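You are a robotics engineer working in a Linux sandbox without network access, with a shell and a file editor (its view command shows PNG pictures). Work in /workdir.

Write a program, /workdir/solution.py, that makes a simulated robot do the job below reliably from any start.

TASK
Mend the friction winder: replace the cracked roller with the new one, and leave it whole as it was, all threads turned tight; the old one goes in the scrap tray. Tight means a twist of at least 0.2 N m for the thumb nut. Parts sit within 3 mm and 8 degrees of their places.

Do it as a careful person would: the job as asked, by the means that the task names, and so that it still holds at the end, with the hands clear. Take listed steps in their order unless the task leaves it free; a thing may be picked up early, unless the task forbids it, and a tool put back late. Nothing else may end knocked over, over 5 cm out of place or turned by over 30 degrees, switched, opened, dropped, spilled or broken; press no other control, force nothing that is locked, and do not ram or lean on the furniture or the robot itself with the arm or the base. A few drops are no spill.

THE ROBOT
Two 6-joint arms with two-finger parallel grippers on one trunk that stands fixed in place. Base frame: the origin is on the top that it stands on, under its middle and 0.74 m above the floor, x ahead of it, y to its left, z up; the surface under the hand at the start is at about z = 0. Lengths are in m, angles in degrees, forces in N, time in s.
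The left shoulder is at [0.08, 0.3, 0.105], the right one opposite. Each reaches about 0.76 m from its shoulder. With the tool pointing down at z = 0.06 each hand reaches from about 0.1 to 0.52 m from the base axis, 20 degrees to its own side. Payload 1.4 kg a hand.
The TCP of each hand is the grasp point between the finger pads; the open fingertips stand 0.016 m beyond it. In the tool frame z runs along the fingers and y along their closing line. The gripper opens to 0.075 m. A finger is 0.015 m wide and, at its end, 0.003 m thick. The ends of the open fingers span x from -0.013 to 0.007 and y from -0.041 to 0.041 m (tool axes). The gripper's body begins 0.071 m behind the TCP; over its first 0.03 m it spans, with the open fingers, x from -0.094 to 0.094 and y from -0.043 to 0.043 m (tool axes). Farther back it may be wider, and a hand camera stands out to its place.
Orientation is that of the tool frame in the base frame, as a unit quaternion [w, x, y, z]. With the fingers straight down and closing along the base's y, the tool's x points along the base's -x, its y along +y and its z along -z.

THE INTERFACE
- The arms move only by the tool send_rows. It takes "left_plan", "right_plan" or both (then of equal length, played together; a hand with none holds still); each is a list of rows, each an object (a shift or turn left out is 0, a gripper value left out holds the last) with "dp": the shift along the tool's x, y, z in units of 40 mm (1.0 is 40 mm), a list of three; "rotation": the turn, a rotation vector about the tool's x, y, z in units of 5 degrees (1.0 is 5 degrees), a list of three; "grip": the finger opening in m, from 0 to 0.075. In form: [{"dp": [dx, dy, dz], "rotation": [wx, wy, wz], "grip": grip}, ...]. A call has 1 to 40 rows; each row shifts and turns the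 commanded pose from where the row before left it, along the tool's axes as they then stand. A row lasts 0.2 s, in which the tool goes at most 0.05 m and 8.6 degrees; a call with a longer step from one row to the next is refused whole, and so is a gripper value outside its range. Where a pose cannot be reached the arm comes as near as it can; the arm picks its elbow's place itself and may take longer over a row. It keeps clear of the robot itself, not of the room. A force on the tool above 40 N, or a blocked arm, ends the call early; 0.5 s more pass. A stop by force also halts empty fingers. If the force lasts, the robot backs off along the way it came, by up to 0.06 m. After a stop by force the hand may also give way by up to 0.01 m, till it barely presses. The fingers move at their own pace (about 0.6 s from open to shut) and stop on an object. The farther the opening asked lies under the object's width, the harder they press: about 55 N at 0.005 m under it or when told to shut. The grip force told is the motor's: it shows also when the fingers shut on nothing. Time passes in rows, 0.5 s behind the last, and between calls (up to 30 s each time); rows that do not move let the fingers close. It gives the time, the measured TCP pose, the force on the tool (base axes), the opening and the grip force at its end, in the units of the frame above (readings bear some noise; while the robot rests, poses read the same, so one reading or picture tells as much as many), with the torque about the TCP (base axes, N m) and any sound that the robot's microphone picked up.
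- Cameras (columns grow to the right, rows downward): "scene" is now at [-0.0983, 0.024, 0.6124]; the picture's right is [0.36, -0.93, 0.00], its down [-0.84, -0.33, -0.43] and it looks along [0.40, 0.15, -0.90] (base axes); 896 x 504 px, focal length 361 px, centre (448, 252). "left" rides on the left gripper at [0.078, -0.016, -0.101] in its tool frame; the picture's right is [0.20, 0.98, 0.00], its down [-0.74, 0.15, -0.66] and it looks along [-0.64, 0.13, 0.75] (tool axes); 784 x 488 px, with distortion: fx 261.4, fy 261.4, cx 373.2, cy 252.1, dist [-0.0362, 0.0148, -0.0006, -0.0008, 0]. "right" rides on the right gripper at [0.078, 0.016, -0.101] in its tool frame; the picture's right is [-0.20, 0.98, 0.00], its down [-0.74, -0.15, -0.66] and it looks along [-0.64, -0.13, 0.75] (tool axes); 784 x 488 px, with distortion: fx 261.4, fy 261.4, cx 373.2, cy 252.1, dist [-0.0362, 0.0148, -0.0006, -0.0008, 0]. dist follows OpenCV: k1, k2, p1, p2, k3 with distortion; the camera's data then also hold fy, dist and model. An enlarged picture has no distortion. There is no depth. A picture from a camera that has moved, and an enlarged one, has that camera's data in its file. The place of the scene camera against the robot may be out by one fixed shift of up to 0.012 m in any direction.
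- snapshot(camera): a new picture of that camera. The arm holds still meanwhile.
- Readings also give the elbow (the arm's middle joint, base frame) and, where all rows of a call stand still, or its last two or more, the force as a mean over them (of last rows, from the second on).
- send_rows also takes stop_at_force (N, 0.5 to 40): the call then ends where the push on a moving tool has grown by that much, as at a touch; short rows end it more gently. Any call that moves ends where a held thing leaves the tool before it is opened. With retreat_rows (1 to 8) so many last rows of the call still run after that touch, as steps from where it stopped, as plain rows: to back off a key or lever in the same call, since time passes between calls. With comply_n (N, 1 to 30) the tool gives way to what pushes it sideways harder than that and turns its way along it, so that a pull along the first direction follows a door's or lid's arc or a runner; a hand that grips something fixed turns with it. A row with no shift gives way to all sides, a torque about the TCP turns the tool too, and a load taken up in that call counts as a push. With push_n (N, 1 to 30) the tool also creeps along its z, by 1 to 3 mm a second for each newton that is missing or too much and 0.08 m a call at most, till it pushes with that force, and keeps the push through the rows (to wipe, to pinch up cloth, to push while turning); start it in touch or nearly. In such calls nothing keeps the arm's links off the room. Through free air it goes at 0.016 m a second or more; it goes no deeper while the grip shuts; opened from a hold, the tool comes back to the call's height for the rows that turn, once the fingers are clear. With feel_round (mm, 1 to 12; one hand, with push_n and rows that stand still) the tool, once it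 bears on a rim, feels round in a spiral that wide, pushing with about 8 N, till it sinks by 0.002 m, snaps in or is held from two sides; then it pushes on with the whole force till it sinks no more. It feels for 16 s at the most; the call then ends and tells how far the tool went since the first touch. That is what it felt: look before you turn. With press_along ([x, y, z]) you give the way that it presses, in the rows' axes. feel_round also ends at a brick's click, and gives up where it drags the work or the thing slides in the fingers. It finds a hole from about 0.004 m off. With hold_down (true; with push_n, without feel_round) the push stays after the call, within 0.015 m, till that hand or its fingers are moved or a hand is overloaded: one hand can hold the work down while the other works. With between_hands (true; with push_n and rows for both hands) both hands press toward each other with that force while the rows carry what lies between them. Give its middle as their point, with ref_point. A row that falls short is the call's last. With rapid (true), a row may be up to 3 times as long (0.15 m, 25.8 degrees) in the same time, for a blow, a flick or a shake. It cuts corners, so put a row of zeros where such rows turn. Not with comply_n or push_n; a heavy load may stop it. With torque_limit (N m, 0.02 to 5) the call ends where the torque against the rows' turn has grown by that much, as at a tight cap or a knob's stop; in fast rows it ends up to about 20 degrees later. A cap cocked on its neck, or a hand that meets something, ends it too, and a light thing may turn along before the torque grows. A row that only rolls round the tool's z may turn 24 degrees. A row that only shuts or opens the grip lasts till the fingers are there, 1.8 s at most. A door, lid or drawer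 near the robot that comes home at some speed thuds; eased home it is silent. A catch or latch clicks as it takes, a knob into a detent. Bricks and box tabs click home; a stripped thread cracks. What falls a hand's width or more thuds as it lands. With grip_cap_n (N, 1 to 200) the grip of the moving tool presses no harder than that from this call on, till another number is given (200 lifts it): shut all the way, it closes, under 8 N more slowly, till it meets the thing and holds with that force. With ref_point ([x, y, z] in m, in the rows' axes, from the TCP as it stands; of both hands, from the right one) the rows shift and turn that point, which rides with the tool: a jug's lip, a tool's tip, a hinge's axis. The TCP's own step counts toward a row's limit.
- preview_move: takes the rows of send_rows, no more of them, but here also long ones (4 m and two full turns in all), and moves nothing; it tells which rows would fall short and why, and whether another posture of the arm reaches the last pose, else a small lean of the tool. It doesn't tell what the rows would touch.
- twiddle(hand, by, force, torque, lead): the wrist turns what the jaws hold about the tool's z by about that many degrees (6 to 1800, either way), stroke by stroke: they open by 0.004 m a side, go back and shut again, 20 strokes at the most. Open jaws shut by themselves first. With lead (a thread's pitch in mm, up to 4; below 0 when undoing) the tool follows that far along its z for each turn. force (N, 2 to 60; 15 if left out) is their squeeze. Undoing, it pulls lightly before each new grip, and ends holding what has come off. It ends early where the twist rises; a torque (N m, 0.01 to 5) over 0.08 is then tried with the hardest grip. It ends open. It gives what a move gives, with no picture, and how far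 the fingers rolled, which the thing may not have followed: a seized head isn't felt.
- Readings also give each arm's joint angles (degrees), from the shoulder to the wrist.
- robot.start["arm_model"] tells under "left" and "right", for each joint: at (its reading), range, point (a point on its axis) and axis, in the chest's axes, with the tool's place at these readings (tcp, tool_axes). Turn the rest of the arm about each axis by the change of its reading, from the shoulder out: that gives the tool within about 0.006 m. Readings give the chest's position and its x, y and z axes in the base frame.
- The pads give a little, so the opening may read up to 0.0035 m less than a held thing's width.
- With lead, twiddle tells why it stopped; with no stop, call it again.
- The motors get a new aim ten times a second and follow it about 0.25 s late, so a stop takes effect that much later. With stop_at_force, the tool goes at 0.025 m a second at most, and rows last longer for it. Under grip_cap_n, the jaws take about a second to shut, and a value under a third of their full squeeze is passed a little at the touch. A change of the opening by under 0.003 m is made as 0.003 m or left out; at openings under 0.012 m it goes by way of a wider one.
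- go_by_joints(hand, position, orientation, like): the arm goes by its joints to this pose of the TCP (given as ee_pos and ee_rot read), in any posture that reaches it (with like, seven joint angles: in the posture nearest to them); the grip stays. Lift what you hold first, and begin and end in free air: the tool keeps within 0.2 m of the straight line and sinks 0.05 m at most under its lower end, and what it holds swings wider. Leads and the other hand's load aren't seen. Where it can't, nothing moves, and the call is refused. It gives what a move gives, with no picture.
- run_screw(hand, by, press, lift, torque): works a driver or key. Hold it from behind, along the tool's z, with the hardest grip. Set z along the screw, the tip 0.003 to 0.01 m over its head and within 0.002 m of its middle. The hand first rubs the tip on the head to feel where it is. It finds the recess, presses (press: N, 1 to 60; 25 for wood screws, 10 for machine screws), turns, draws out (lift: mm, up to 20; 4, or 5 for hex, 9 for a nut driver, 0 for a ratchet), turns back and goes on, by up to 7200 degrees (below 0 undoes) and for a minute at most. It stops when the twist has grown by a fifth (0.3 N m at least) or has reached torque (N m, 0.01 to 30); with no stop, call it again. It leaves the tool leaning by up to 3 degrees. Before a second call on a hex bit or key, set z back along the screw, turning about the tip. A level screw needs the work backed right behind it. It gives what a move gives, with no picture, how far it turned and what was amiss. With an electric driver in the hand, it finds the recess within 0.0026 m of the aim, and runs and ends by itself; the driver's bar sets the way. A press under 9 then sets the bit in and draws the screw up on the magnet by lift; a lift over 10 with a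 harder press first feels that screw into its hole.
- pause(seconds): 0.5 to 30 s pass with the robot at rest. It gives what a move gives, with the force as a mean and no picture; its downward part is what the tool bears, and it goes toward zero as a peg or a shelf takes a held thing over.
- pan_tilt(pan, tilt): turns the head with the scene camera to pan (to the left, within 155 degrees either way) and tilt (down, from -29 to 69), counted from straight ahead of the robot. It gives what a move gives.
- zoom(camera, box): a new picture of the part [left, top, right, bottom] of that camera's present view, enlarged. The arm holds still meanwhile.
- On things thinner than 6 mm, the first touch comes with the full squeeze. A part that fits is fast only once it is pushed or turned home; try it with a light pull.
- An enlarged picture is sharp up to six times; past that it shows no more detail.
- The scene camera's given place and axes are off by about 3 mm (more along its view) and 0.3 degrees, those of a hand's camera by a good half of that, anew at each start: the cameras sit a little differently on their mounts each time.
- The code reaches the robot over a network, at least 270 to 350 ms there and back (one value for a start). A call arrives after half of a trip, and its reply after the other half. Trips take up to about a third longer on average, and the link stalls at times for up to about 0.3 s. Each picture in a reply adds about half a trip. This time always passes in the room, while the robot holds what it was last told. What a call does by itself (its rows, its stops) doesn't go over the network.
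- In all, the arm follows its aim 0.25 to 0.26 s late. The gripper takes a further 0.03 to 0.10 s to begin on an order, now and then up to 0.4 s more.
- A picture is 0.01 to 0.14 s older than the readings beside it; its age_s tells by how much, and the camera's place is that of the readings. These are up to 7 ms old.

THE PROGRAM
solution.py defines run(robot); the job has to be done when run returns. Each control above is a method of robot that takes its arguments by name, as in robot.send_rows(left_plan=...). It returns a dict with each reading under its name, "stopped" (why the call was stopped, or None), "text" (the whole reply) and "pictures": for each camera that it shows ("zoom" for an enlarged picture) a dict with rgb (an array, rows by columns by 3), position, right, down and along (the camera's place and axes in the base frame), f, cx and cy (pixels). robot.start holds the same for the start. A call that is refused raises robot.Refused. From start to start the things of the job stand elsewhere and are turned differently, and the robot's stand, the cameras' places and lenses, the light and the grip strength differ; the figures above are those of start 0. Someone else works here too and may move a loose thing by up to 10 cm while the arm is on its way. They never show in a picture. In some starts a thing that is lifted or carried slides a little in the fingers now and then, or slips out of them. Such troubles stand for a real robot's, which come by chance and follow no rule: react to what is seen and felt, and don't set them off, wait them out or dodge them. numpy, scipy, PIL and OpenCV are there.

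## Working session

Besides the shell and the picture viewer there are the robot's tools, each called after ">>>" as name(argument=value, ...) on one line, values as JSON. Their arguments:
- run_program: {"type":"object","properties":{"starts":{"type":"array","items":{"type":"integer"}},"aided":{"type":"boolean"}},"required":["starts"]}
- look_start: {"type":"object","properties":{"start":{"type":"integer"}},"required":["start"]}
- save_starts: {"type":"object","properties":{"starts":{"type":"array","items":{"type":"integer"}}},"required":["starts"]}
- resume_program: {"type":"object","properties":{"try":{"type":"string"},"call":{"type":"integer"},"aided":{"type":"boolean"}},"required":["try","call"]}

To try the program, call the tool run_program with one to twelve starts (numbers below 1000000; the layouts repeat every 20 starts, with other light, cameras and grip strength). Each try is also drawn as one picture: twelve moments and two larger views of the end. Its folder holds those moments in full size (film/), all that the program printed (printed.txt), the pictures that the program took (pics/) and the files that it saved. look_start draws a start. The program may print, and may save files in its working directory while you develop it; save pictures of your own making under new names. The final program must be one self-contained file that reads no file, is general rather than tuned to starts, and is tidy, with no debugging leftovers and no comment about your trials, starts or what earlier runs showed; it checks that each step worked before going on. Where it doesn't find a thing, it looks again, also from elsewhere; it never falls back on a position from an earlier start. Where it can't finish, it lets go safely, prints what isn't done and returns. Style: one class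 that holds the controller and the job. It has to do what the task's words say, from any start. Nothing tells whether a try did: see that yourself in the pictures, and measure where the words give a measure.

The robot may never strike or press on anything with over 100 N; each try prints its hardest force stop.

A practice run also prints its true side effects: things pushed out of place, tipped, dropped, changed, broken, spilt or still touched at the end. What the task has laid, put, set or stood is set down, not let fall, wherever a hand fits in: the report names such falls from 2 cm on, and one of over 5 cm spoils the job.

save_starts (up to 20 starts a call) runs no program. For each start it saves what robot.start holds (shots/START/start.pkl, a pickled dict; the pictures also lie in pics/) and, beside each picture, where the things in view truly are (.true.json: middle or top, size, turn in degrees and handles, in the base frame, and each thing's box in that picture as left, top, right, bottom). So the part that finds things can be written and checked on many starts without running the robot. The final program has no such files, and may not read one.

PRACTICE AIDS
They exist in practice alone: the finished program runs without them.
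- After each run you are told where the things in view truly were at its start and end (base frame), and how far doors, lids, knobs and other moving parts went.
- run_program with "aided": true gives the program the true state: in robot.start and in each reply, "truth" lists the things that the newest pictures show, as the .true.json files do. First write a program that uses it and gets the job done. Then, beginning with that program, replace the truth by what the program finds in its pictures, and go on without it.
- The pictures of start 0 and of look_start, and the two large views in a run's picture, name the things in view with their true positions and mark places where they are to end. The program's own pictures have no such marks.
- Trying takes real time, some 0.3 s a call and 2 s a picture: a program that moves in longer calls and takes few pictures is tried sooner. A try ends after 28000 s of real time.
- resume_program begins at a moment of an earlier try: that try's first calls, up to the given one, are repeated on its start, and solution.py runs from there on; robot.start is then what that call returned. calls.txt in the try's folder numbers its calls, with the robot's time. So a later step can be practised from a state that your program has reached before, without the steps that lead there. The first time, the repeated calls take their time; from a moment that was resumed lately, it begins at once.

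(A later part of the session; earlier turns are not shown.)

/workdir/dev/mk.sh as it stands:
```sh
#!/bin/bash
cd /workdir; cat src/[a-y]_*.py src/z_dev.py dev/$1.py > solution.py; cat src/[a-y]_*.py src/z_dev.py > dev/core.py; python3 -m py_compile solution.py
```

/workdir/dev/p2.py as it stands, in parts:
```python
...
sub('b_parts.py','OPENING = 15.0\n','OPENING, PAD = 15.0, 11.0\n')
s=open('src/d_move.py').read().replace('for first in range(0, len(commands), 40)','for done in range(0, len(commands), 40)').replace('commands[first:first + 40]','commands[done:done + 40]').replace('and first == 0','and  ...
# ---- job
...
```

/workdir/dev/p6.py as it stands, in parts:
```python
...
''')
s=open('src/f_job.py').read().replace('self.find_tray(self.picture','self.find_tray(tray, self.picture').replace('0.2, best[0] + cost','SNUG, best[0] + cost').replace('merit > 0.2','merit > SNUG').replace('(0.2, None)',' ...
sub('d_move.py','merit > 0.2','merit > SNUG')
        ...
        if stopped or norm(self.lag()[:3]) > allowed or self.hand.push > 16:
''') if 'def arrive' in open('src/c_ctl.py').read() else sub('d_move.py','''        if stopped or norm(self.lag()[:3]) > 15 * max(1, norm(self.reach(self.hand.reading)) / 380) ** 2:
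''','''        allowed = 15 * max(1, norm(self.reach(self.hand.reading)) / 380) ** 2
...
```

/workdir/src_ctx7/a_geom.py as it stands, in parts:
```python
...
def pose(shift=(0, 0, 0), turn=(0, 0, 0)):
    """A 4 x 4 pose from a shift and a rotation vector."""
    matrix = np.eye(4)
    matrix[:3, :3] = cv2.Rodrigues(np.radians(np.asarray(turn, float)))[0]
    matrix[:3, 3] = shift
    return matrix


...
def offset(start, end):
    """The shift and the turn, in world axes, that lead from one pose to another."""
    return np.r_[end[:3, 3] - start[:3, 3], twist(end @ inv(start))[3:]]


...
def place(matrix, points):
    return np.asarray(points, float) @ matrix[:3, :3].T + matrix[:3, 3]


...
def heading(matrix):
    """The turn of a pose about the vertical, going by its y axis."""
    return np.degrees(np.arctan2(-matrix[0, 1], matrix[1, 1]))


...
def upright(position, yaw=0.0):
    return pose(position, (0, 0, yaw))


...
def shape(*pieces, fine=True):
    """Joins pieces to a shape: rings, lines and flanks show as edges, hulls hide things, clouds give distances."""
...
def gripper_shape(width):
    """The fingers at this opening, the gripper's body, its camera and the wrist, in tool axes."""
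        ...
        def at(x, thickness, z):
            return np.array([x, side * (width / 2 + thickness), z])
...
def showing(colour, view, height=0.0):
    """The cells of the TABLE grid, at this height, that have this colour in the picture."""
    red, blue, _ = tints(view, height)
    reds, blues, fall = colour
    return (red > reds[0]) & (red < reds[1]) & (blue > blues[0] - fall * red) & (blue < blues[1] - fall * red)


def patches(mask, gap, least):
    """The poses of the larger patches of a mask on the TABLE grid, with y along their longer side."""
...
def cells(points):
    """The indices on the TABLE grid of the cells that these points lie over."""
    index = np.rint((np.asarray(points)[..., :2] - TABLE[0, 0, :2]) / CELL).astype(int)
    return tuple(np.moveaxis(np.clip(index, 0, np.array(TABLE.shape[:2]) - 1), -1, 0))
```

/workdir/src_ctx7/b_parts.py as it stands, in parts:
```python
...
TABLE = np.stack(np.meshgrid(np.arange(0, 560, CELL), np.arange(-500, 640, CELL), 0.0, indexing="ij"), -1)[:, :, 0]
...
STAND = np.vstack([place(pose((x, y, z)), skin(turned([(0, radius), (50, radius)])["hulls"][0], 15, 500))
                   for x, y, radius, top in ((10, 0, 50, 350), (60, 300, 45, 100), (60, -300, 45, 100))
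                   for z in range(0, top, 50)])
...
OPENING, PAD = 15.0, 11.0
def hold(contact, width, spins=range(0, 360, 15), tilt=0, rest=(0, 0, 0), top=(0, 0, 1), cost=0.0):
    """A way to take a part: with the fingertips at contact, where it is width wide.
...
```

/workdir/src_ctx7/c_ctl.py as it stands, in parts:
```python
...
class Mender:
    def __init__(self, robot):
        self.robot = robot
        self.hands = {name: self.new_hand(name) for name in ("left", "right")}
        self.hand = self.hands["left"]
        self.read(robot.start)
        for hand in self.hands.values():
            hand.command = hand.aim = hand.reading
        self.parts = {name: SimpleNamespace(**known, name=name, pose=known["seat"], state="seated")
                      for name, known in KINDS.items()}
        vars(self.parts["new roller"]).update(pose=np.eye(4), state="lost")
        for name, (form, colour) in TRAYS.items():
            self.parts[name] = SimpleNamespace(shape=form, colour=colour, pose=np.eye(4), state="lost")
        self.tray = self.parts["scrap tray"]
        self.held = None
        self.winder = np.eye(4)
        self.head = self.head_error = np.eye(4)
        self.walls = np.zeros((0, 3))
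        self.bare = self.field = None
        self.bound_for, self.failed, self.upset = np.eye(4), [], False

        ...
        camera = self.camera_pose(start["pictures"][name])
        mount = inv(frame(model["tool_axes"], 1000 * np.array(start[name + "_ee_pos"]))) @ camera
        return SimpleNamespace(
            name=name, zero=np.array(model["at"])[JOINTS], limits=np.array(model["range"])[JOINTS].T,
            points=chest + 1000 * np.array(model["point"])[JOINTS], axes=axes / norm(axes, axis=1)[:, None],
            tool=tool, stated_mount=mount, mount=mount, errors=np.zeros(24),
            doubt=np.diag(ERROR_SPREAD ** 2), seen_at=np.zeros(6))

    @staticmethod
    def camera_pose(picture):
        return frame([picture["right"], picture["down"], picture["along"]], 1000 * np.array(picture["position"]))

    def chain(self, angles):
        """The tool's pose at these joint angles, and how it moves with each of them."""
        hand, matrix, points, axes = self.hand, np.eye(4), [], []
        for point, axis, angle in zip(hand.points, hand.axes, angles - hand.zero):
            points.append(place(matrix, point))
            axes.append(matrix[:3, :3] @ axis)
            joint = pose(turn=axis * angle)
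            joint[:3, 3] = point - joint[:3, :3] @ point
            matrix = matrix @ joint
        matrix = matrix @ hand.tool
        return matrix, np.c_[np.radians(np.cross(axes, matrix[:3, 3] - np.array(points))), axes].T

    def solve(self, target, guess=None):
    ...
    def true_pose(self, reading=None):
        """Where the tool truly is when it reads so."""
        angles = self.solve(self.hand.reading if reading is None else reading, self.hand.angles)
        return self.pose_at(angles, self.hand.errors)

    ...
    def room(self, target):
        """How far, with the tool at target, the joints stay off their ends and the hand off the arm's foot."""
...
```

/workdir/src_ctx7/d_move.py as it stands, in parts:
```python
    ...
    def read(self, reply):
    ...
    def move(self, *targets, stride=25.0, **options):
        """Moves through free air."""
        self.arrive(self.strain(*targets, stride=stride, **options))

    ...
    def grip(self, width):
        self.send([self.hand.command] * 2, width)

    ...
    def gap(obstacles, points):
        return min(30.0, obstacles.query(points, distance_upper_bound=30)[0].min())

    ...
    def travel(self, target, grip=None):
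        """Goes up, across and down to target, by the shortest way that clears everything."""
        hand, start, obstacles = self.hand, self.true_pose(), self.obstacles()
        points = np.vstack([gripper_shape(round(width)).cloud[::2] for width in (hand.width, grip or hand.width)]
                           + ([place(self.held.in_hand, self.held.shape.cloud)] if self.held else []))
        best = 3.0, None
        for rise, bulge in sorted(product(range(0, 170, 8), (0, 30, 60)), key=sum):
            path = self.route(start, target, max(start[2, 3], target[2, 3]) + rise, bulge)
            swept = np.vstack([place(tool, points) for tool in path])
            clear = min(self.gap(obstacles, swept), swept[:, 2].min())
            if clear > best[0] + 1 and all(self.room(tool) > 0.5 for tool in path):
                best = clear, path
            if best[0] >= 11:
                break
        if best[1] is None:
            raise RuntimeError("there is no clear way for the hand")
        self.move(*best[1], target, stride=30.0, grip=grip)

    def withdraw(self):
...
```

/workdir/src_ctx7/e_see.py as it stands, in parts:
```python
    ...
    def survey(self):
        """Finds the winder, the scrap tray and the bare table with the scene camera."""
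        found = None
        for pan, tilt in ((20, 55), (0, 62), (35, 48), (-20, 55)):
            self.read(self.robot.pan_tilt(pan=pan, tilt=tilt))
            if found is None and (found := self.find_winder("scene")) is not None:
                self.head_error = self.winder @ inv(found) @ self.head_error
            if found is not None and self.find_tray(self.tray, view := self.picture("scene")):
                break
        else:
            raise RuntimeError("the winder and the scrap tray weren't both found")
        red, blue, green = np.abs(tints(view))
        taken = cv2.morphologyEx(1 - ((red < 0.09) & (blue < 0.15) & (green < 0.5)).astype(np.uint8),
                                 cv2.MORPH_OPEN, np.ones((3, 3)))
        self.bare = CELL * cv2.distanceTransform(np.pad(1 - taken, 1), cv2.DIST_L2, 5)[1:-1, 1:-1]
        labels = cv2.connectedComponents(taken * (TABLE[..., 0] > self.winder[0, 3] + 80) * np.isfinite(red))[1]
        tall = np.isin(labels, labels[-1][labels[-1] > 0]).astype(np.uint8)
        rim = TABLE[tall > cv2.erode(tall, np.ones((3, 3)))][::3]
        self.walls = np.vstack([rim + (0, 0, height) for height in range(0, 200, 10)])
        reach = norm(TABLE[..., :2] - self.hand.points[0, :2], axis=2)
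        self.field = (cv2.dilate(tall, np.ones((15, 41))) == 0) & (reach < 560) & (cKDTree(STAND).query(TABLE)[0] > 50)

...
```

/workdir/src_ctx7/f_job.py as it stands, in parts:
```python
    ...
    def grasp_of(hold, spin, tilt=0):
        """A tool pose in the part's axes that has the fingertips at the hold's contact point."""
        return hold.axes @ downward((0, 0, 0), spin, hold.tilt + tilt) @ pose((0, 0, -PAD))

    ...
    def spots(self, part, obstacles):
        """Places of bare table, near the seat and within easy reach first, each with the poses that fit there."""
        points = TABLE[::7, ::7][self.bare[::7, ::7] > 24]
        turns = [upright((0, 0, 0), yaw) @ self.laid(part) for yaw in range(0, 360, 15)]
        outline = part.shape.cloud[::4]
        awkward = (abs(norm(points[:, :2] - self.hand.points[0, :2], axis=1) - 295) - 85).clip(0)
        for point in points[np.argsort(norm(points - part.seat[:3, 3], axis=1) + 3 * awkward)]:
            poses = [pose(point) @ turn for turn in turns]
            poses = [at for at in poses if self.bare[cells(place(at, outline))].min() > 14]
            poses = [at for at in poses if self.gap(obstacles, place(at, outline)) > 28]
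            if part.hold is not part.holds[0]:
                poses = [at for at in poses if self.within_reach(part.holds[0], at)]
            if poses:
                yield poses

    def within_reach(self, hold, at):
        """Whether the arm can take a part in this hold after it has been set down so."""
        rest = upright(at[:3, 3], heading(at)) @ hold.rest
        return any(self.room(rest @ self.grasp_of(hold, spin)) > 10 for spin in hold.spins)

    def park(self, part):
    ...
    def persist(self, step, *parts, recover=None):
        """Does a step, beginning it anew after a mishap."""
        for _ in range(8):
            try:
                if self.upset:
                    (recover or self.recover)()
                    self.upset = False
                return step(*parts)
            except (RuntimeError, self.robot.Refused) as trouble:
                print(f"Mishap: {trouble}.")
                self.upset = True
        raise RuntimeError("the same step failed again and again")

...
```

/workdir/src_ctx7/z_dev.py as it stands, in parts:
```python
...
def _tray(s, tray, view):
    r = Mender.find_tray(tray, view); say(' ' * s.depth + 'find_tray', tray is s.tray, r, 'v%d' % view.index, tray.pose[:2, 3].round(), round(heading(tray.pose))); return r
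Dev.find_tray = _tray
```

```bash
cd /workdir; python3 - <<'E'
import re
def sub(path, old, new):
    s=open(path).read(); assert s.count(old)==1,(path,old,s.count(old)); open(path,'w').write(s.replace(old,new))
sub('src/d_move.py','''        """Goes up, across and down to target, by the shortest way that clears everything."""
        hand, start, obstacles = self.hand, self.true_pose(), self.obstacles()
        points = np.vstack([gripper_shape(round(width)).cloud[::2] for width in (hand.width, grip or hand.width)]
                           + ([place(self.held.in_hand, self.held.shape.cloud)] if self.held else []))
''','''        """Goes up, across and down to target, by the shortest way that clears everything.

        If the fingers are to close to grip, they do so on the way; if to open, at its end.
        """
        start, obstacles, width = self.true_pose(), self.obstacles(), min(self.hand.width, grip or np.inf)
        points = gripper_shape(round(width)).cloud
        if self.held:
            points = np.vstack([points, place(self.held.in_hand, self.held.shape.cloud)])
''')
sub('src/d_move.py','''        self.move(*best[1], target, stride=30.0, grip=grip)
''','''        self.move(*best[1], target, stride=30.0, grip=grip if grip == width else None)
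        if grip and grip > width + 3:
            self.grip(grip)
''')
sub('src/e_see.py','''    @staticmethod
    def find_tray(tray, view):
        """Finds a tray by its colour and size."""
        for patch in patches(showing(tray.colour, view, tray.shape.middle[2] + 2), 30, 4000):
            if 85 < patch.sides[0] < 135 and 105 < patch.sides[1] < 155:
                tray.pose, tray.state = patch.pose, "loose"
                return True
        return False
''','''    def find_tray(self, tray, view):
        """Finds a tray by its colour and size; of several such, the one nearest to the camera."""
        found = [patch.pose for patch in patches(showing(tray.colour, view, tray.shape.middle[2] + 2), 30, 4000)
                 if 85 < patch.sides[0] < 135 and 105 < patch.sides[1] < 155 and self.field[cells(patch.pose[:3, 3])]]
        if found:
            tray.pose, tray.state = min(found, key=lambda at: norm(offset(at, view.pose)[:2])), "loose"
        return bool(found)
''')
sub('src/e_see.py','(reach < 560)','(reach < 640)')
sub('src/c_ctl.py','''        self.bare = self.field = None
''','''        self.bare, self.field = np.zeros(TABLE.shape[:2]), np.ones(TABLE.shape[:2], bool)
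''')
sub('src/z_dev.py','Mender.find_tray(tray, view)','Mender.find_tray(s, tray, view)')
sub('src/f_job.py','''        awkward = (abs(norm(points[:, :2] - self.hand.points[0, :2], axis=1) - 295) - 85).clip(0)
''','''        awkward = (abs(norm(points[:, :2] - self.hand.points[0, :2], axis=1) - 295) - 85).clip(0)
        awkward += (110 - cKDTree(STAND).query(points)[0]).clip(0)
''')
sub('src/f_job.py','''        for _ in range(8):
            try:''','''        for _ in range(12):
            try:''')
E
dev/mk.sh y6; python3 dev/o8.py > /tmp/o8_after.txt 2>&1; diff <(cut -d'|' -f1-5 /tmp/o8_before.txt) <(cut -d'|' -f1-5 /tmp/o8_after.txt) | grep '^>' | cut -c1-250; grep -v '1/0/-\?0 [0-9]*s' /tmp/o8_after.txt
```

```text
> start68 [215. 147.] [120 -74] r357 h144 e1.0 | [107  24] r292 h120 e1.0 | [ 80 164] r234 h97 e1.0 | [  92 -144] r386 h102 e1.0 | [163  66] r329 h113 e1.0 
> start69 [230. 132.] [120  27] r323 h138 e1.0 | [105  97] r285 h108 e1.0 | [ 91 195] r263 h95 e1.0 | [ -48 -170] r359 h95 e1.0 | [162 -57] r402 h107 e1.0 
> start72 [278. 136.] [-124  -47] r232 h143 e1.0 | [ 30 162] r248 h112 e1.0 | [ 86 162] r304 h136 e1.0 | [ -69 -160] r357 h99 e1.0 | [-139 -229] r402 h119 e1.0 
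> start77 [265. 132.] [-125  -30] r214 h143 e1.0 | [ -96 -142] r328 h112 e1.0 | [ 84 251] r302 h143 e1.0 | [100 -85] r396 h95 e1.0 | [ 27 391] r323 h203 e1.0 
> start42 [280. 135.] [-126  -47] r232 h138 e1.0 | [98 37] r343 h115 e1.0 | [ 57 163] r276 h92 e1.0 | [ -42 -173] r382 h92 e1.0 | [ 85 275] r323 h205 e1.0 
> start43 [218. 147.] [ 118 -100] r375 h139 e1.0 | [104  26] r292 h114 e1.0 | [ 74 166] r234 h93 e1.0 | [-106  -46] r205 h95 e1.0 | [130 166] r290 h98 e1.0 
> start45 [264. 131.] [-124  -29] r214 h140 e1.0 | [100  26] r336 h114 e1.0 | [ 30 167] r234 h93 e1.0 | [100 -72] r388 h95 e1.0 | [ 72 222] r282 h99 e1.0 
> start49 [223. 149.] [127 -75] r368 h137 e1.0 | [99 23] r292 h112 e1.0 | [ 86 149] r248 h90 e1.0 | [  29 -173] r377 h95 e1.0 | [ 86 261] r271 h135 e1.0 
> start54 [260.  39.] [-120   64] r214 h145 e1.0 | [104  35] r379 h112 e1.0 | [ 77 161] r293 h91 e1.0 | [-106 -104] r378 h93 e1.0 | [ 22 329] r230 h139 e1.0 
> start56 [226. 140.] [-128  -37] r202 h138 e1.0 | [ 69 158] r234 h146 e1.0 | [ 97 228] r271 h134 e1.0 | [  -2 -164] r363 h94 e1.0 | [  96 -178] r428 h242 e1.0 
> start58 [210. 135.] [125 -75] r366 h142 e1.0 | [98 37] r279 h109 e1.0 | [ 70 163] r220 h95 e1.0 | [  41 -173] r389 h98 e1.0 | [168  65] r333 h112 e1.0 
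```

```bash
cd /workdir; cat > /tmp/sub.py <<'E'
def sub(path, old, new):
    s=open(path).read(); assert s.count(old)==1,(path,old,s.count(old)); open(path,'w').write(s.replace(old,new))
E
cp /tmp/sub.py dev/sub.py; python3 - <<'E'
import sys; sys.path.insert(0,'dev')
from sub import sub
sub('src/f_job.py','''        awkward += (110 - cKDTree(STAND).query(points)[0]).clip(0)
''','')
sub('src/f_job.py','''self.within_reach(part.holds[0], at)]''','''self.within_reach(part.holds[0], at, obstacles)]''')
sub('src/f_job.py','''    def within_reach(self, hold, at):
        """Whether the arm can take a part in this hold after it has been set down so."""
        rest = upright(at[:3, 3], heading(at)) @ hold.rest
        return any(self.room(rest @ self.grasp_of(hold, spin)) > 10 for spin in hold.spins)
''','''    def within_reach(self, hold, at, obstacles):
        """Whether the arm can take a part in this hold after it has been set down so, even if it shifts a little."""
        rest, hand = upright(at[:3, 3], heading(at)) @ hold.rest, gripper_shape(round(hold.width + OPENING)).cloud
        tools = [rest @ self.grasp_of(hold, spin) for spin in hold.spins]
        return any(self.gap(obstacles, place(tool, hand)) > 20 and self.room(tool) > 10 for tool in tools)
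''')
E
dev/mk.sh y6; cat dev/z2.py; cat dev/ev.py
```

```text
# practice only: lets each part fall once in each step, to try the recovery
_strain = Mender.strain
def _falling(s, *targets, stride=4.0, **options):
    if getattr(s, 'armed', 0) and s.held and stride == 30.0:
        s.armed = 0; cmds = s.lines(targets, stride); k = int(s.rng.integers(1, max(2, len(cmds) - 1)))
        s.send(cmds[:k]); c = s.hand.command; big = s.held.name == 'bar'
        turn = s.rng.uniform(-1, 1, 3) * ((6, 6, 15) if big else (15, 30, 20)); up = raised(c, 12)
        end = up @ pose(turn=turn); s.send([up] + [nudged(up, offset(up, end) * i / 5) for i in range(1, 6)])
        way = np.r_[s.rng.uniform(-9, 9, 2), 0, 0, 0, 0]; c = s.hand.command
        say('INJECT', s.held.name, s.true_pose()[:3, 3].round(0))
        s.send([nudged(c, way * i) for i in (1, 2, 3)], s.held.hold.width + 14)
        s.send([s.hand.command] * 3); s.send([raised(s.hand.command, 15)] * 2, 0)
        return 'not dropped'
    return _strain(s, *targets, stride=stride, **options)
Dev.strain = _falling
def tries(m, what, part, step):
    for attempt in range(6):
        try:
            if attempt: m.recover()
            step(part); say('RESULT ok', what, part.name, attempt); return True
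        except (RuntimeError, m.robot.Refused) as e:
            last = e
            if "wasn't found" in str(e): break
    say('RESULT FAILED', what, part.name, last); print('FAILED', what, part.name, last)
    m.checkpoint('fail_' + part.name)
    m.recover()
    if m.held: m.let_go(); part.state = 'lost'; return False
    m.withdraw(); m.picture('scene'); b = m.true('base'); W = upright((*b[0][0][:2], 0), b[0][1] + 90)
    others = [p.pose[:3, 3] for p in m.parts.values() if p is not part and p.shape is NUT]
    for c, yaw, tilt in m.true(part.name):
        at = pose(place(m.winder @ inv(W), c))
        if part.shape is NUT and norm(at[:2, 3] - others[0][:2]) < 12: continue
        say('TRUE', part.name, at[:3, 3].round(0), place(inv(W), c).round(0), yaw, tilt); part.pose = at; part.state = 'lost'; m.spot(part, part.pose)
    return False
def body(m):
    m.rng = np.random.default_rng(int(m.robot.start['pictures']['scene']['rgb'].sum()) % 100000 + SEED)
    m.prepare(); m.checkpoint('cal')
    def back(part):
        m.fetch(part)
        if m.todo: m.todo = 0; m.armed = 1; m.line_up(part, m.choose_goal(part.hold, part.in_hand, m.seats(part), m.obstacles(), part.rise + 10)[1])
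        m.park(part)
    for n in ('cone', 'crank', 'crank-end nut', 'cone-end nut', 'bar'):
        m.armed = 1
        if n in ('cone', 'bar'):
            d = m.rng.normal(size=2); d *= m.rng.uniform(20, 90) / norm(d); d[0] = abs(d[0]); a = m.rng.uniform(-20, 20); say('INJECT winder belief', d.round(), round(a))
            m.withdraw(); m.put_winder(nudged(m.winder, np.r_[d, 0, 0, 0, a]))
        if tries(m, 'off', m.parts[n], m.park):
            m.todo = 1; tries(m, 'on', m.parts[n], back)
        m.checkpoint(n)
    m.tray.pose = nudged(m.tray.pose, np.r_[m.rng.uniform(20, 70), -m.rng.uniform(0, 50), 0, 0, 0, 20])
    m.armed = 1; tries(m, 'scrap', m.parts['cracked roller'], m.scrap)
    m.armed = 1; tries(m, 'fit', m.parts['new roller'], m.fit)
SEED = 0
def run(robot):
    m=Dev(robot)
    try: body(m)
    except Exception: say(traceback.format_exc()); print(traceback.format_exc()[-300:])
    finally: m.dump()
import sys,re,glob
for d in sorted(glob.glob('runs/%s*'%sys.argv[1])):
    L=open(d+'/log.txt').read().split('\n'); ev=[]; print('=====',d)
    for i,l in enumerate(L):
        s=l.strip()
        if s.startswith('INJECT'): ev.append('%d:%s'%(i,s))
        elif s.startswith('->'):
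            m=re.match(r"-> v(\d+) merit (\S+) score (\S+) .*est (\[.*?\]) lean (\S+) err (\[.*?\]) true tilt (\S+)",s)
            if m: e=sum(float(x)**2 for x in m.group(6)[1:-1].split())**.5; ev.append('id v%s m%s s%s %s l%.0f/%s e%.0f'%(m.group(1),m.group(2),m.group(3),re.sub(r'\.\d*','',re.sub(' +',' ',m.group(4))),float(m.group(5)),m.group(7),e))
            else: ev.append(s[:34])
        elif s.startswith('MISHAP') and 'left the fingers' not in s: ev.append('%d:!%s'%(i,s[7:70]))
        elif s.startswith('locate') and 'False' in s: ev.append('loc-'+re.search(r'v\d+ \S+',s).group(0))
        elif s.startswith('set_down'): ev.append('down')
        elif s.startswith('TRUE'): print('      ',s)
        elif s.startswith('RESULT'):
            if 'FAILED' in s or len(sys.argv)>2: print(s[7:40],'::','; '.join(ev))
            else: print(s[7:40],'::',next((e for e in ev if e.startswith('id')),''),len([e for e in ev if e=='down']),'downs')
            ev=[]
```

>>> run_program(starts=[106,112])

```text
start 106: the program ran to its end; ended at 1418 s after 725 calls; force stops 0; side effects: none; picture: runs/035_start106/film.png
truly, at the start (base frame, m): drive wheel middle [0.27, 0.17, 0.04], turned -90.0 degrees; bridge bar middle [0.27, 0.14, 0.044], turned -90.0 degrees; thumb nut middle [0.27, 0.242, 0.056], turned -90.0 degrees; thumb nut middle [0.27, 0.038, 0.056], turned -90.0 degrees; winder crank middle [0.27, 0.184, 0.077], turned -90.0 degrees; yarn cone middle [0.27, 0.096, 0.086], turned -90.0 degrees; winder scrap top [0.252, -0.106, 0.004], turned -64.0 degrees; yellow t-shirt middle [0.428, -0.386, 0.032], its own corners (two of the hem, then the upper outer ends) [[0.349, -0.39, 0.001], [0.421, -0.382, 0.001], [0.477, -0.484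, 0.001], [0.373, -0.309, 0.001]], the middle of its top edge [0.512, -0.408, 0.005], 20% lying open; leaflet middle [0.527, 0.351, 0.133], turned -92.0 degrees; winder base middle [0.27, 0.14, 0.032], turned -90.0 degrees; spares tray middle [0.198, 0.372, 0.006], turned -103.0 degrees; scrap tray middle [0.252, -0.106, 0.014], turned -64.0 degrees; yarn guide middle [0.787, 0.292, 0.224], slid to -0.0 (shut 0.0, open 0.012)
truly, at the end (base frame, m): drive wheel middle [0.269, 0.17, 0.04], turned -89.0 degrees; bridge bar middle [0.269, 0.14, 0.044], turned -89.0 degrees; thumb nut middle [0.269, 0.242, 0.056], turned 69.0 degrees; thumb nut middle [0.27, 0.038, 0.056], turned 68.0 degrees; winder crank middle [0.27, 0.184, 0.077], turned -91.0 degrees; yarn cone middle [0.27, 0.096, 0.086], turned -89.0 degrees; cracked roller middle [0.257, -0.111, 0.015], turned -65.0 degrees; winder scrap top [0.252, -0.106, 0.004], turned -64.0 degrees; spares tray middle [0.198, 0.372, 0.006], turned -103.0 degrees; yellow t-shirt middle [0.428, -0.386, 0.032], its own corners (two of the hem, then the upper outer ends) [[0.349, -0.39, 0.001], [0.421, -0.382, 0.001], [0.477, -0.484, 0.001], [0.373, -0.309, 0.001]], the middle of its top edge [0.512, -0.408, 0.005], 20% lying open; winder base middle [0.27, 0.14, 0.032], turned -89.0 degrees; leaflet middle [0.527, 0.351, 0.133], turned -92.0 degrees
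truly, parts that move: yarn guide slides from 0 (shut) to 12 (open) mm: -0 at the start, -0 to -0 on the way, -0 at the end
The winder is mended.

start 112: the program ran to its end; ended at 1398 s after 732 calls; force stops 0; side effects: none; picture: runs/035_start112/film.png
truly, at the start (base frame, m): drive wheel middle [0.27, 0.17, 0.04], turned -90.0 degrees; new roller middle [0.222, 0.361, 0.015], turned -107.0 degrees; bridge bar middle [0.27, 0.14, 0.044], turned -90.0 degrees; thumb nut middle [0.27, 0.242, 0.056], turned -90.0 degrees; thumb nut middle [0.27, 0.038, 0.056], turned -90.0 degrees; winder crank middle [0.27, 0.184, 0.077], turned -90.0 degrees; yarn cone middle [0.27, 0.096, 0.086], turned -90.0 degrees; winder scrap top [0.275, -0.125, 0.004], turned -110.0 degrees; yellow t-shirt middle [0.428, -0.386, 0.032], its own corners (two of the hem, then the upper outer ends) [[0.349, -0.39, 0.001], [0.421, -0.382, 0.001], [0.477, -0.484, 0.001], [0.373, -0.309, 0.001]], the middle of its top edge [0.512, -0.408, 0.005], 20% lying open; leaflet middle [0.534, 0.397, 0.133], turned -94.0 degrees; spares tray middle [0.222, 0.361, 0.006], turned -107.0 degrees; winder base middle [0.27, 0.14, 0.032], turned -90.0 degrees; scrap tray middle [0.275, -0.125, 0.014], turned -110.0 degrees
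truly, at the end (base frame, m): drive wheel middle [0.269, 0.169, 0.04], turned -88.0 degrees; bridge bar middle [0.269, 0.139, 0.044], turned -89.0 degrees; thumb nut middle [0.269, 0.241, 0.056], turned 32.0 degrees; thumb nut middle [0.27, 0.037, 0.056], turned 69.0 degrees; winder crank middle [0.27, 0.183, 0.077], turned -91.0 degrees; yarn cone middle [0.27, 0.096, 0.086], turned -89.0 degrees; cracked roller middle [0.281, -0.133, 0.015], turned -63.0 degrees; winder scrap top [0.275, -0.125, 0.004], turned -110.0 degrees; spares tray middle [0.222, 0.361, 0.006], turned -107.0 degrees; yellow t-shirt middle [0.428, -0.386, 0.032], its own corners (two of the hem, then the upper outer ends) [[0.349, -0.39, 0.001], [0.421, -0.382, 0.001], [0.477, -0.484, 0.001], [0.373, -0.309, 0.001]], the middle of its top edge [0.512, -0.408, 0.005], 20% lying open; leaflet middle [0.534, 0.397, 0.133], turned -94.0 degrees
The winder is mended.
```

```bash
cd /workdir; for r in 034_start106 034_start112 034_start113 034_start117; do echo == $r; grep -B7 'has left the fingers' runs/$r/log.txt | cut -c1-260; done; for r in 035_start106 035_start112; do echo == $r; sed -n '/^fit cone-end/,$p' runs/$r/log.txt | head -22 | tail -12| cut -c1-200; done; grep -l 'left the fingers' runs/0[23]*/printed.txt | xargs grep -H 'left the fingers'
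```

```text
== 034_start106
      . 436 t844 n1 [ -85.5 -150.2   18.3] y-75.0 l0.4 lag [ 0.5  0.1  1.3 -0.2 -0.3 -0.1] Fz -1 Tz -0.06 w39.4 
      . 437 t846 n2 [ -85.5 -149.9   18.2] y-75.0 l0.5 lag [ 0.  -0.3  0.1 -0.1  0.1  0. ] Fz -1 Tz -0.02 w24.3 
      . 438 t847 n2 [ -85.9 -149.7   31.1] y-75.0 l0.5 lag [ 0.4 -0.2  2.1  0.  -0.2 -0. ] Fz -2 Tz -0.03 w24.3 
  check_grasp  a v88 0.64 n84 [-0.1 -0.  -0.8 -0.2 -0.  -0. ] s v88 0.65 n86 [ 0.3 -0.  -1.2 -0.5  0.4 -0. ] 
 screw_on cone-end nut
  line_up cone-end nut
      . 440 t851 n30 [ -81.8 -146.5   94.2] y-65.9 l0.2 lag [ 0.  0.  0. -0. -0.  0.] Fz -0 Tz -0.06 w0.0 ['stopped in row 6 (left hand): the held thing left the tool; the commanded pose is now the measured one']
MISHAP the cone-end nut has left the fingers
== 034_start112
      . 479 t929 n3 [-116.7 -118.3   20.8] y-66.9 l0.8 lag [ 0.9  0.1 -0.3 -0.  -0.1  0.1] Fz 0 Tz -0.04 w40.0 
      . 480 t930 n2 [-117.4 -117.6   19.7] y-67.0 l1.0 lag [ 0.7 -0.6  1.1 -0.  -0.3  0.1] Fz 1 Tz 0.02 w24.4 
      . 481 t932 n2 [-117.9 -115.3   28.2] y-67.0 l1.4 lag [ 0.7 -2.2  6.4 -0.5 -0.2 -0. ] Fz -2 Tz -0.04 w24.4 
  check_grasp  a v101 0.58 n86 [ 0.6 -0.1 -0.2 -0.1  0.3  0. ] s v101 0.57 n87 [ 0.8 -0.1 -0.5 -0.3  0.6  0. ] 
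 screw_on cone-end nut
  line_up cone-end nut
      . 483 t934 n28 [-114.1 -116.7   94.9] y-62.3 l1.3 lag [ 0.  0.  0.  0.  0. -0.] Fz -2 Tz -0.05 w0.0 ['stopped in row 5 (left hand): the held thing left the tool; the commanded pose is now the measured one']
MISHAP the cone-end nut has left the fingers
== 034_start113
      . 444 t857 n3 [ -89.5 -144.7   18.8] y-74.9 l0.6 lag [-0.4  0.5  1.  -0.1 -0.  -0.1] Fz 0 Tz -0.01 w39.4 
      . 445 t859 n2 [ -89.7 -144.6   17.9] y-74.8 l0.8 lag [ 0.3 -0.1  0.9 -0.2 -0.  -0.1] Fz 3 Tz -0.05 w24.3 
      . 446 t860 n2 [ -90.6 -142.    25.9] y-74.8 l1.7 lag [ 1.  -2.6  7.  -0.9 -0.3 -0. ] Fz -1 Tz 0.01 w24.3 
  check_grasp  a v88 0.50 n87 [-0.3  0.  -0.2 -0.   0.5 -0. ] s v88 0.49 n88 [-0.1 -0.  -0.5 -0.   0.8  0. ] 
 screw_on cone-end nut
  line_up cone-end nut
      . 448 t864 n30 [ -85.6 -138.    93.5] y-62.0 l1.0 lag [ 0.  0.  0.  0. -0.  0.] Fz 0 Tz 0.03 w0.0 ['stopped in row 6 (left hand): the held thing left the tool; the commanded pose is now the measured one']
MISHAP the cone-end nut has left the fingers
== 034_start117
      . 447 t853 n1 [ -83.9 -151.3   19.4] y-75.0 l0.7 lag [-0.5  0.2  0.4 -0.  -0.   0. ] Fz 0 Tz 0.02 w39.5 
      . 448 t854 n2 [ -84.2 -150.8   18.8] y-75.1 l0.8 lag [ 0.3 -0.5  0.5 -0.2 -0.   0.1] Fz 1 Tz -0.04 w24.3 
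      . 449 t855 n2 [ -85.2 -147.6   30. ] y-75.0 l1.7 lag [ 1.  -3.1  3.6 -0.8 -0.4 -0.1] Fz -2 Tz -0.01 w24.3 
  check_grasp  a v89 0.56 n87 [ 0.2 -0.  -0.6 -0.3  0.4 -0. ] s v89 0.56 n86 [ 0.5 -0.1 -1.  -0.5  0.7  0. ] 
 screw_on cone-end nut
  line_up cone-end nut
      . 451 t859 n30 [ -84.2 -146.7   93.6] y-70.9 l1.2 lag [ 0.  0.  0. -0. -0. -0.] Fz 0 Tz -0.05 w0.0 ['stopped in row 5 (left hand): the held thing left the tool; the commanded pose is now the measured one']
MISHAP the cone-end nut has left the fingers
== 035_start106
      . 440 t848 n2 [ -85.8 -150.7   19.1] y-75.3 l0.5 lag [ 0.7 -0.5 -0.4 -0.2 -0.  -0. ] Fz 0 Tz 0.01 w24.4 
      . 441 t849 n2 [ -86.5 -149.8   31.3] y-75.3 l0.8 lag [ 0.7 -0.9  2.7 -0.3 -0.  -0. ] Fz -2 Tz -0.03 w24.4 
  check_grasp  a v88 0.66 n77 [ 0.1 -0.  -0.7  0.   0.   0. ] s v88 0.67 n78 [ 0.4 -0.1 -1.1  0.1  0.2  0. ] 
 screw_on cone-end nut
  line_up cone-end nut
      . 443 t858 n30 [  -1.5 -102.5   87.6] y44.9 l0.2 lag [ 1.   0.3 -3.   0.2  0.   0. ] Fz 0 Tz -0.01 w24.4 
   take_bearings True a v89 0.93 n917 [-0.8  0.6  0.  -0.1  0.  -0.2] 
   check_grasp  a v90 0.81 n78 [ 0.2 -0.  -0.2 -0.   0.2  0. ] 
      . 446 t860 n3 [  -0.1 -102.6   81.1] y44.9 l0.4 lag [-0.2  0.6 -2.7  0.5  0.1  0. ] Fz 0 Tz 0.06 w24.4 
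      . 447 t862 n1 [   0.4 -101.8   78.4] y45.0 l0.1 lag [-0.7 -0.2 -0.   0.2  0.  -0.1] Fz 0 Tz 0.03 w24.4 
      . 448 t863 n1 [  -0.3 -101.5   77.2] y45.1 l0.5 lag [ 0.1 -0.5  1.1 -0.2 -0.3 -0.1] Fz 1 Tz 0.00 w24.4 
      . 449 t864 n1 [   0.7 -101.7   76.4] y44.9 l0.5 lag [-1.  -0.4  1.9 -0.4  0.3  0. ] Fz 1 Tz 0.03 w24.4 
== 035_start112
  check_grasp  a v90 0.60 n78 [ 0.1 -0.  -0.3  0.2  0.5  0. ] s v90 0.60 n79 [ 0.4 -0.1 -0.6  0.4  0.9  0. ] 
 screw_on cone-end nut
  line_up cone-end nut
      . 440 t840 n28 [  -1.7 -102.7   86.7] y44.8 l0.3 lag [ 1.2  0.3 -0.8  0.3 -0.2  0.4] Fz -0 Tz 0.01 w24.4 
   take_bearings True a v91 0.85 n962 [ 0.3  0.  -0.9 -0.   0.4 -0.2] 
   check_grasp  a v92 0.73 n78 [ 0. -0.  0.  0. -0. -0.] s v92 0.73 n79 [ 0.  -0.  -0.   0.1 -0.  -0. ] 
      . 443 t843 n2 [  -0.4 -103.2   82.9] y45.2 l0.7 lag [-0.3  0.8 -3.   0.1  0.3 -0. ] Fz -0 Tz -0.04 w24.4 
      . 444 t844 n1 [  -0.2 -101.9   79.7] y45.3 l0.5 lag [-0.4 -0.4  0.2  0.1  0.1 -0.2] Fz 1 Tz 0.03 w24.4 
      . 445 t845 n1 [  -1.8 -101.8   78.6] y45.2 l0.9 lag [ 1.2 -0.6  1.2 -0.2  0.1 -0. ] Fz -2 Tz -0.07 w24.4 
      . 446 t846 n1 [  -0.1 -102.7   80.2] y45.2 l0.7 lag [-0.5  0.3 -0.3 -0.1 -0.  -0.1] Fz -1 Tz -0.01 w24.4 
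  lower
      . 447 t847 n3 [   0.8 -103.6   78.3] y45.3 l0.5 lag [-1.4  1.2 -2.1  0.1 -0.2 -0.2] Fz 1 Tz -0.03 w24.4 
runs/023_start21/printed.txt:Mishap: the bar has left the fingers.
runs/024_start50/printed.txt:Mishap: the cone-end nut has left the fingers.
runs/026_start0/printed.txt:Mishap: the cone has left the fingers.
runs/026_start0/printed.txt:Mishap: the crank has left the fingers.
runs/026_start0/printed.txt:Mishap: the crank-end nut has left the fingers.
runs/026_start3/printed.txt:Mishap: the cone has left the fingers.
runs/034_start106/printed.txt:Mishap: the cone-end nut has left the fingers.
runs/034_start108/printed.txt:Mishap: the bar has left the fingers.
runs/034_start112/printed.txt:Mishap: the cone-end nut has left the fingers.
runs/034_start113/printed.txt:Mishap: the cone-end nut has left the fingers.
runs/034_start117/printed.txt:Mishap: the cone-end nut has left the fingers.
```

```bash
cd /workdir; sed -i 's/^SEED = .*/SEED = 7/' dev/z2.py; dev/mk.sh z2
```

```text
(no output)
```

>>> run_program(starts=[6,12,17,14], aided=true)

```text
start 6: the program ran to its end; ended at 478 s after 190 calls; force stops 0; side effects: none; picture: runs/036_start6/film.png
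truly, at the start (base frame, m): drive wheel middle [0.27, 0.17, 0.04], turned -90.0 degrees; new roller middle [0.198, 0.372, 0.015], turned -103.0 degrees; bridge bar middle [0.27, 0.14, 0.044], turned -90.0 degrees; thumb nut middle [0.27, 0.242, 0.056], turned -90.0 degrees; thumb nut middle [0.27, 0.038, 0.056], turned -90.0 degrees; winder crank middle [0.27, 0.184, 0.077], turned -90.0 degrees; yarn cone middle [0.27, 0.096, 0.086], turned -90.0 degrees; winder scrap top [0.252, -0.106, 0.004], turned -64.0 degrees; yellow t-shirt middle [0.428, -0.386, 0.032], its own corners (two of the hem, then the upper outer ends) [[0.349, -0.39, 0.001], [0.421, -0.382, 0.001], [0.477, -0.484, 0.001], [0.373, -0.309, 0.001]], the middle of its top edge [0.512, -0.408, 0.005], 20% lying open; leaflet middle [0.527, 0.351, 0.133], turned -92.0 degrees; winder base middle [0.27, 0.14, 0.032], turned -90.0 degrees; spares tray middle [0.198, 0.372, 0.006], turned -103.0 degrees; scrap tray middle [0.252, -0.106, 0.014], turned -64.0 degrees; yarn guide middle [0.787, 0.292, 0.224], slid to -0.0 (shut 0.0, open 0.012)
truly, at the end (base frame, m): drive wheel middle [0.27, 0.17, 0.04], turned -90.0 degrees; new roller middle [0.198, 0.372, 0.015], turned -103.0 degrees; bridge bar middle [0.27, 0.14, 0.044], turned -90.0 degrees; thumb nut middle [0.27, 0.242, 0.056], turned -90.0 degrees; thumb nut middle [0.27, 0.038, 0.056], turned -90.0 degrees; winder crank middle [0.32, 0.343, 0.014], turned 3.0 degrees; yarn cone middle [0.121, 0.118, 0.025], turned 178.0 degrees; cracked roller middle [0.27, 0.096, 0.025], turned -90.0 degrees; winder scrap top [0.252, -0.106, 0.004], turned -64.0 degrees; spares tray middle [0.198, 0.372, 0.006], turned -103.0 degrees; yellow t-shirt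 middle [0.428, -0.386, 0.032], its own corners (two of the hem, then the upper outer ends) [[0.349, -0.39, 0.001], [0.421, -0.382, 0.001], [0.477, -0.484, 0.001], [0.373, -0.309, 0.001]], the middle of its top edge [0.512, -0.408, 0.005], 20% lying open
truly, parts that move: yarn guide slides from 0 (shut) to 12 (open) mm: -0 at the start, -0 to -0 on the way, -0 at the end
FAILED off cone the cone isn't where it was
FAILED off crank the fingers didn't get the crank
      ~~~~~^^^^^^^^^^^^^^^^^^^^^^^^^^^^^^
  File "solution.py", line 1583, in tries
    m.withdraw(); m.picture('scene'); b = m.true('base'); W = upright((*b[0][0][:2], 0), b[0][1] + 90)
                                                                        ~^^^
IndexError: list index out of range

start 12: the program ran to its end; ended at 2480 s after 1047 calls; force stops 0; side effects: none; picture: runs/036_start12/film.png
truly, at the start (base frame, m): drive wheel middle [0.27, 0.17, 0.04], turned -90.0 degrees; new roller middle [0.222, 0.361, 0.015], turned -107.0 degrees; bridge bar middle [0.27, 0.14, 0.044], turned -90.0 degrees; thumb nut middle [0.27, 0.242, 0.056], turned -90.0 degrees; thumb nut middle [0.27, 0.038, 0.056], turned -90.0 degrees; winder crank middle [0.27, 0.184, 0.077], turned -90.0 degrees; yarn cone middle [0.27, 0.096, 0.086], turned -90.0 degrees; winder scrap top [0.275, -0.125, 0.004], turned -110.0 degrees; yellow t-shirt middle [0.428, -0.386, 0.032], its own corners (two of the hem, then the upper outer ends) [[0.349, -0.39, 0.001], [0.421, -0.382, 0.001], [0.477, -0.484, 0.001], [0.373, -0.309, 0.001]], the middle of its top edge [0.512, -0.408, 0.005], 20% lying open; leaflet middle [0.534, 0.397, 0.133], turned -94.0 degrees; spares tray middle [0.222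, 0.361, 0.006], turned -107.0 degrees; winder base middle [0.27, 0.14, 0.032], turned -90.0 degrees; scrap tray middle [0.275, -0.125, 0.014], turned -110.0 degrees
truly, at the end (base frame, m): drive wheel middle [0.269, 0.17, 0.04], turned -87.0 degrees; new roller middle [0.269, 0.096, 0.025], turned 122.0 degrees; bridge bar middle [0.37, 0.134, 0.004], turned -90.0 degrees; thumb nut middle [0.312, 0.315, 0.008], turned 31.0 degrees; thumb nut middle [0.218, -0.02, 0.008], turned 17.0 degrees; winder crank middle [0.175, 0.119, 0.011], turned -92.0 degrees; yarn cone middle [0.093, -0.147, 0.025], turned 10.0 degrees; cracked roller middle [0.281, -0.135, 0.015], turned -16.0 degrees; winder scrap top [0.275, -0.125, 0.004], turned -110.0 degrees; winder base middle [0.269, 0.14, 0.032], turned -90.0 degrees; scrap tray middle [0.275, -0.125, 0.014], turned -110.0 degrees; spares tray middle [0.222, 0.363, 0.006], turned -106.0 degrees; yellow t-shirt middle [0.428, -0.386, 0.032], its own corners (two of the hem, then the upper outer ends) [[0.349, -0.39, 0.001], [0.421, -0.382, 0.001], [0.477, -0.484, 0.001], [0.373, -0.309, 0.001]], the middle of its top edge [0.512, -0.408, 0.005], 20% lying open; leaflet middle [0.534, 0.397, 0.133], turned -94.0 degrees
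FAILED on cone there is no clear way for the hand

start 17: the program ran to its end; ended at 3360 s after 1408 calls; force stops 0; side effects: none; picture: runs/036_start17/film.png
truly, at the start (base frame, m): drive wheel middle [0.27, 0.17, 0.04], turned -90.0 degrees; new roller middle [0.268, 0.359, 0.015], turned -70.0 degrees; bridge bar middle [0.27, 0.14, 0.044], turned -90.0 degrees; thumb nut middle [0.27, 0.242, 0.056], turned -90.0 degrees; thumb nut middle [0.27, 0.038, 0.056], turned -90.0 degrees; winder crank middle [0.27, 0.184, 0.077], turned -90.0 degrees; yarn cone middle [0.27, 0.096, 0.086], turned -90.0 degrees; winder scrap top [0.238, -0.109, 0.004], turned -81.0 degrees; yellow t-shirt middle [0.428, -0.386, 0.032], its own corners (two of the hem, then the upper outer ends) [[0.349, -0.39, 0.001], [0.421, -0.382, 0.001], [0.477, -0.484, 0.001], [0.373, -0.309, 0.001]], the middle of its top edge [0.512, -0.408, 0.005], 20% lying open; leaflet middle [0.517, 0.359, 0.133], turned -92.0 degrees; spares tray middle [0.268, 0.359, 0.006], turned -70.0 degrees; winder base middle [0.27, 0.14, 0.032], turned -90.0 degrees; scrap tray middle [0.238, -0.109, 0.014], turned -81.0 degrees; yarn guide middle [0.787, 0.292, 0.224], slid to -0.0 (shut 0.0, open 0.012)
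truly, at the end (base frame, m): 
truly, parts that move: yarn guide slides from 0 (shut) to 12 (open) mm: -0 at the start, -0 to -0 on the way, -0 at the end
FAILED off crank the hand can't get at the crank
FAILED on cone-end nut the cone-end nut wasn't found
FAILED on bar the bar wasn't found
FAILED scrap cracked roller the hand can't get at the cracked roller
FAILED fit new roller there is no clear way for the hand

start 14: the program ran to its end; ended at 378 s after 126 calls; force stops 0; side effects: none; picture: runs/036_start14/film.png
truly, at the start (base frame, m): drive wheel middle [0.27, 0.07, 0.04], turned -90.0 degrees; new roller middle [0.276, 0.262, 0.015], turned -122.0 degrees; bridge bar middle [0.27, 0.04, 0.044], turned -90.0 degrees; thumb nut middle [0.27, 0.142, 0.056], turned -90.0 degrees; thumb nut middle [0.27, -0.062, 0.056], turned -90.0 degrees; winder crank middle [0.27, 0.084, 0.077], turned -90.0 degrees; yarn cone middle [0.27, -0.004, 0.086], turned -90.0 degrees; winder scrap top [0.287, -0.201, 0.004], turned -54.0 degrees; leaflet middle [0.53, 0.242, 0.133], turned -86.0 degrees; spares tray middle [0.276, 0.262, 0.006], turned -122.0 degrees; scrap tray middle [0.287, -0.201, 0.014], turned -54.0 degrees; yellow t-shirt middle [0.428, -0.486, 0.032], its own corners (two of the hem, then the upper outer ends) [[0.349, -0.49, 0.001], [0.421, -0.482, 0.001], [0.477, -0.584, 0.001], [0.373, -0.409, 0.001]], the middle of its top edge [0.512, -0.508, 0.005], 20% lying open; winder base middle [0.27, 0.04, 0.032], turned -90.0 degrees
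truly, at the end (base frame, m): drive wheel middle [0.27, 0.068, 0.04], turned -89.0 degrees; new roller middle [0.276, 0.262, 0.015], turned -122.0 degrees; bridge bar middle [0.27, 0.038, 0.044], turned -90.0 degrees; thumb nut middle [0.269, 0.14, 0.056], turned -90.0 degrees; thumb nut middle [0.27, -0.064, 0.056], turned -90.0 degrees; winder crank middle [0.269, 0.082, 0.077], turned -89.0 degrees; yarn cone middle [-0.015, -0.082, 0.025], turned 98.0 degrees; cracked roller middle [0.27, -0.006, 0.025], turned -90.0 degrees; winder scrap top [0.287, -0.201, 0.004], turned -54.0 degrees; yellow t-shirt middle [0.428, -0.486, 0.032], its own corners (two of the hem, then the upper outer ends) [[0.349, -0.49, 0.001], [0.421, -0.482, 0.001], [0.477, -0.584, 0.001], [0.373, -0.409, 0.001]], the middle of its top edge [0.512, -0.508, 0.005], 20% lying open; spares tray middle [0.276, 0.262, 0.006], turned -122.0 degrees; scrap tray middle [0.287, -0.201, 0.014], turned -54.0 degrees
FAILED off cone the cone wasn't found
      ~~~~~^^^^^^^^^^^^^^^^^^^^^^^^^^^^^^
  File "solution.py", line 1583, in tries
    m.withdraw(); m.picture('scene'); b = m.true('base'); W = upright((*b[0][0][:2], 0), b[0][1] + 90)
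                                                                        ~^^^
IndexError: list index out of range
```

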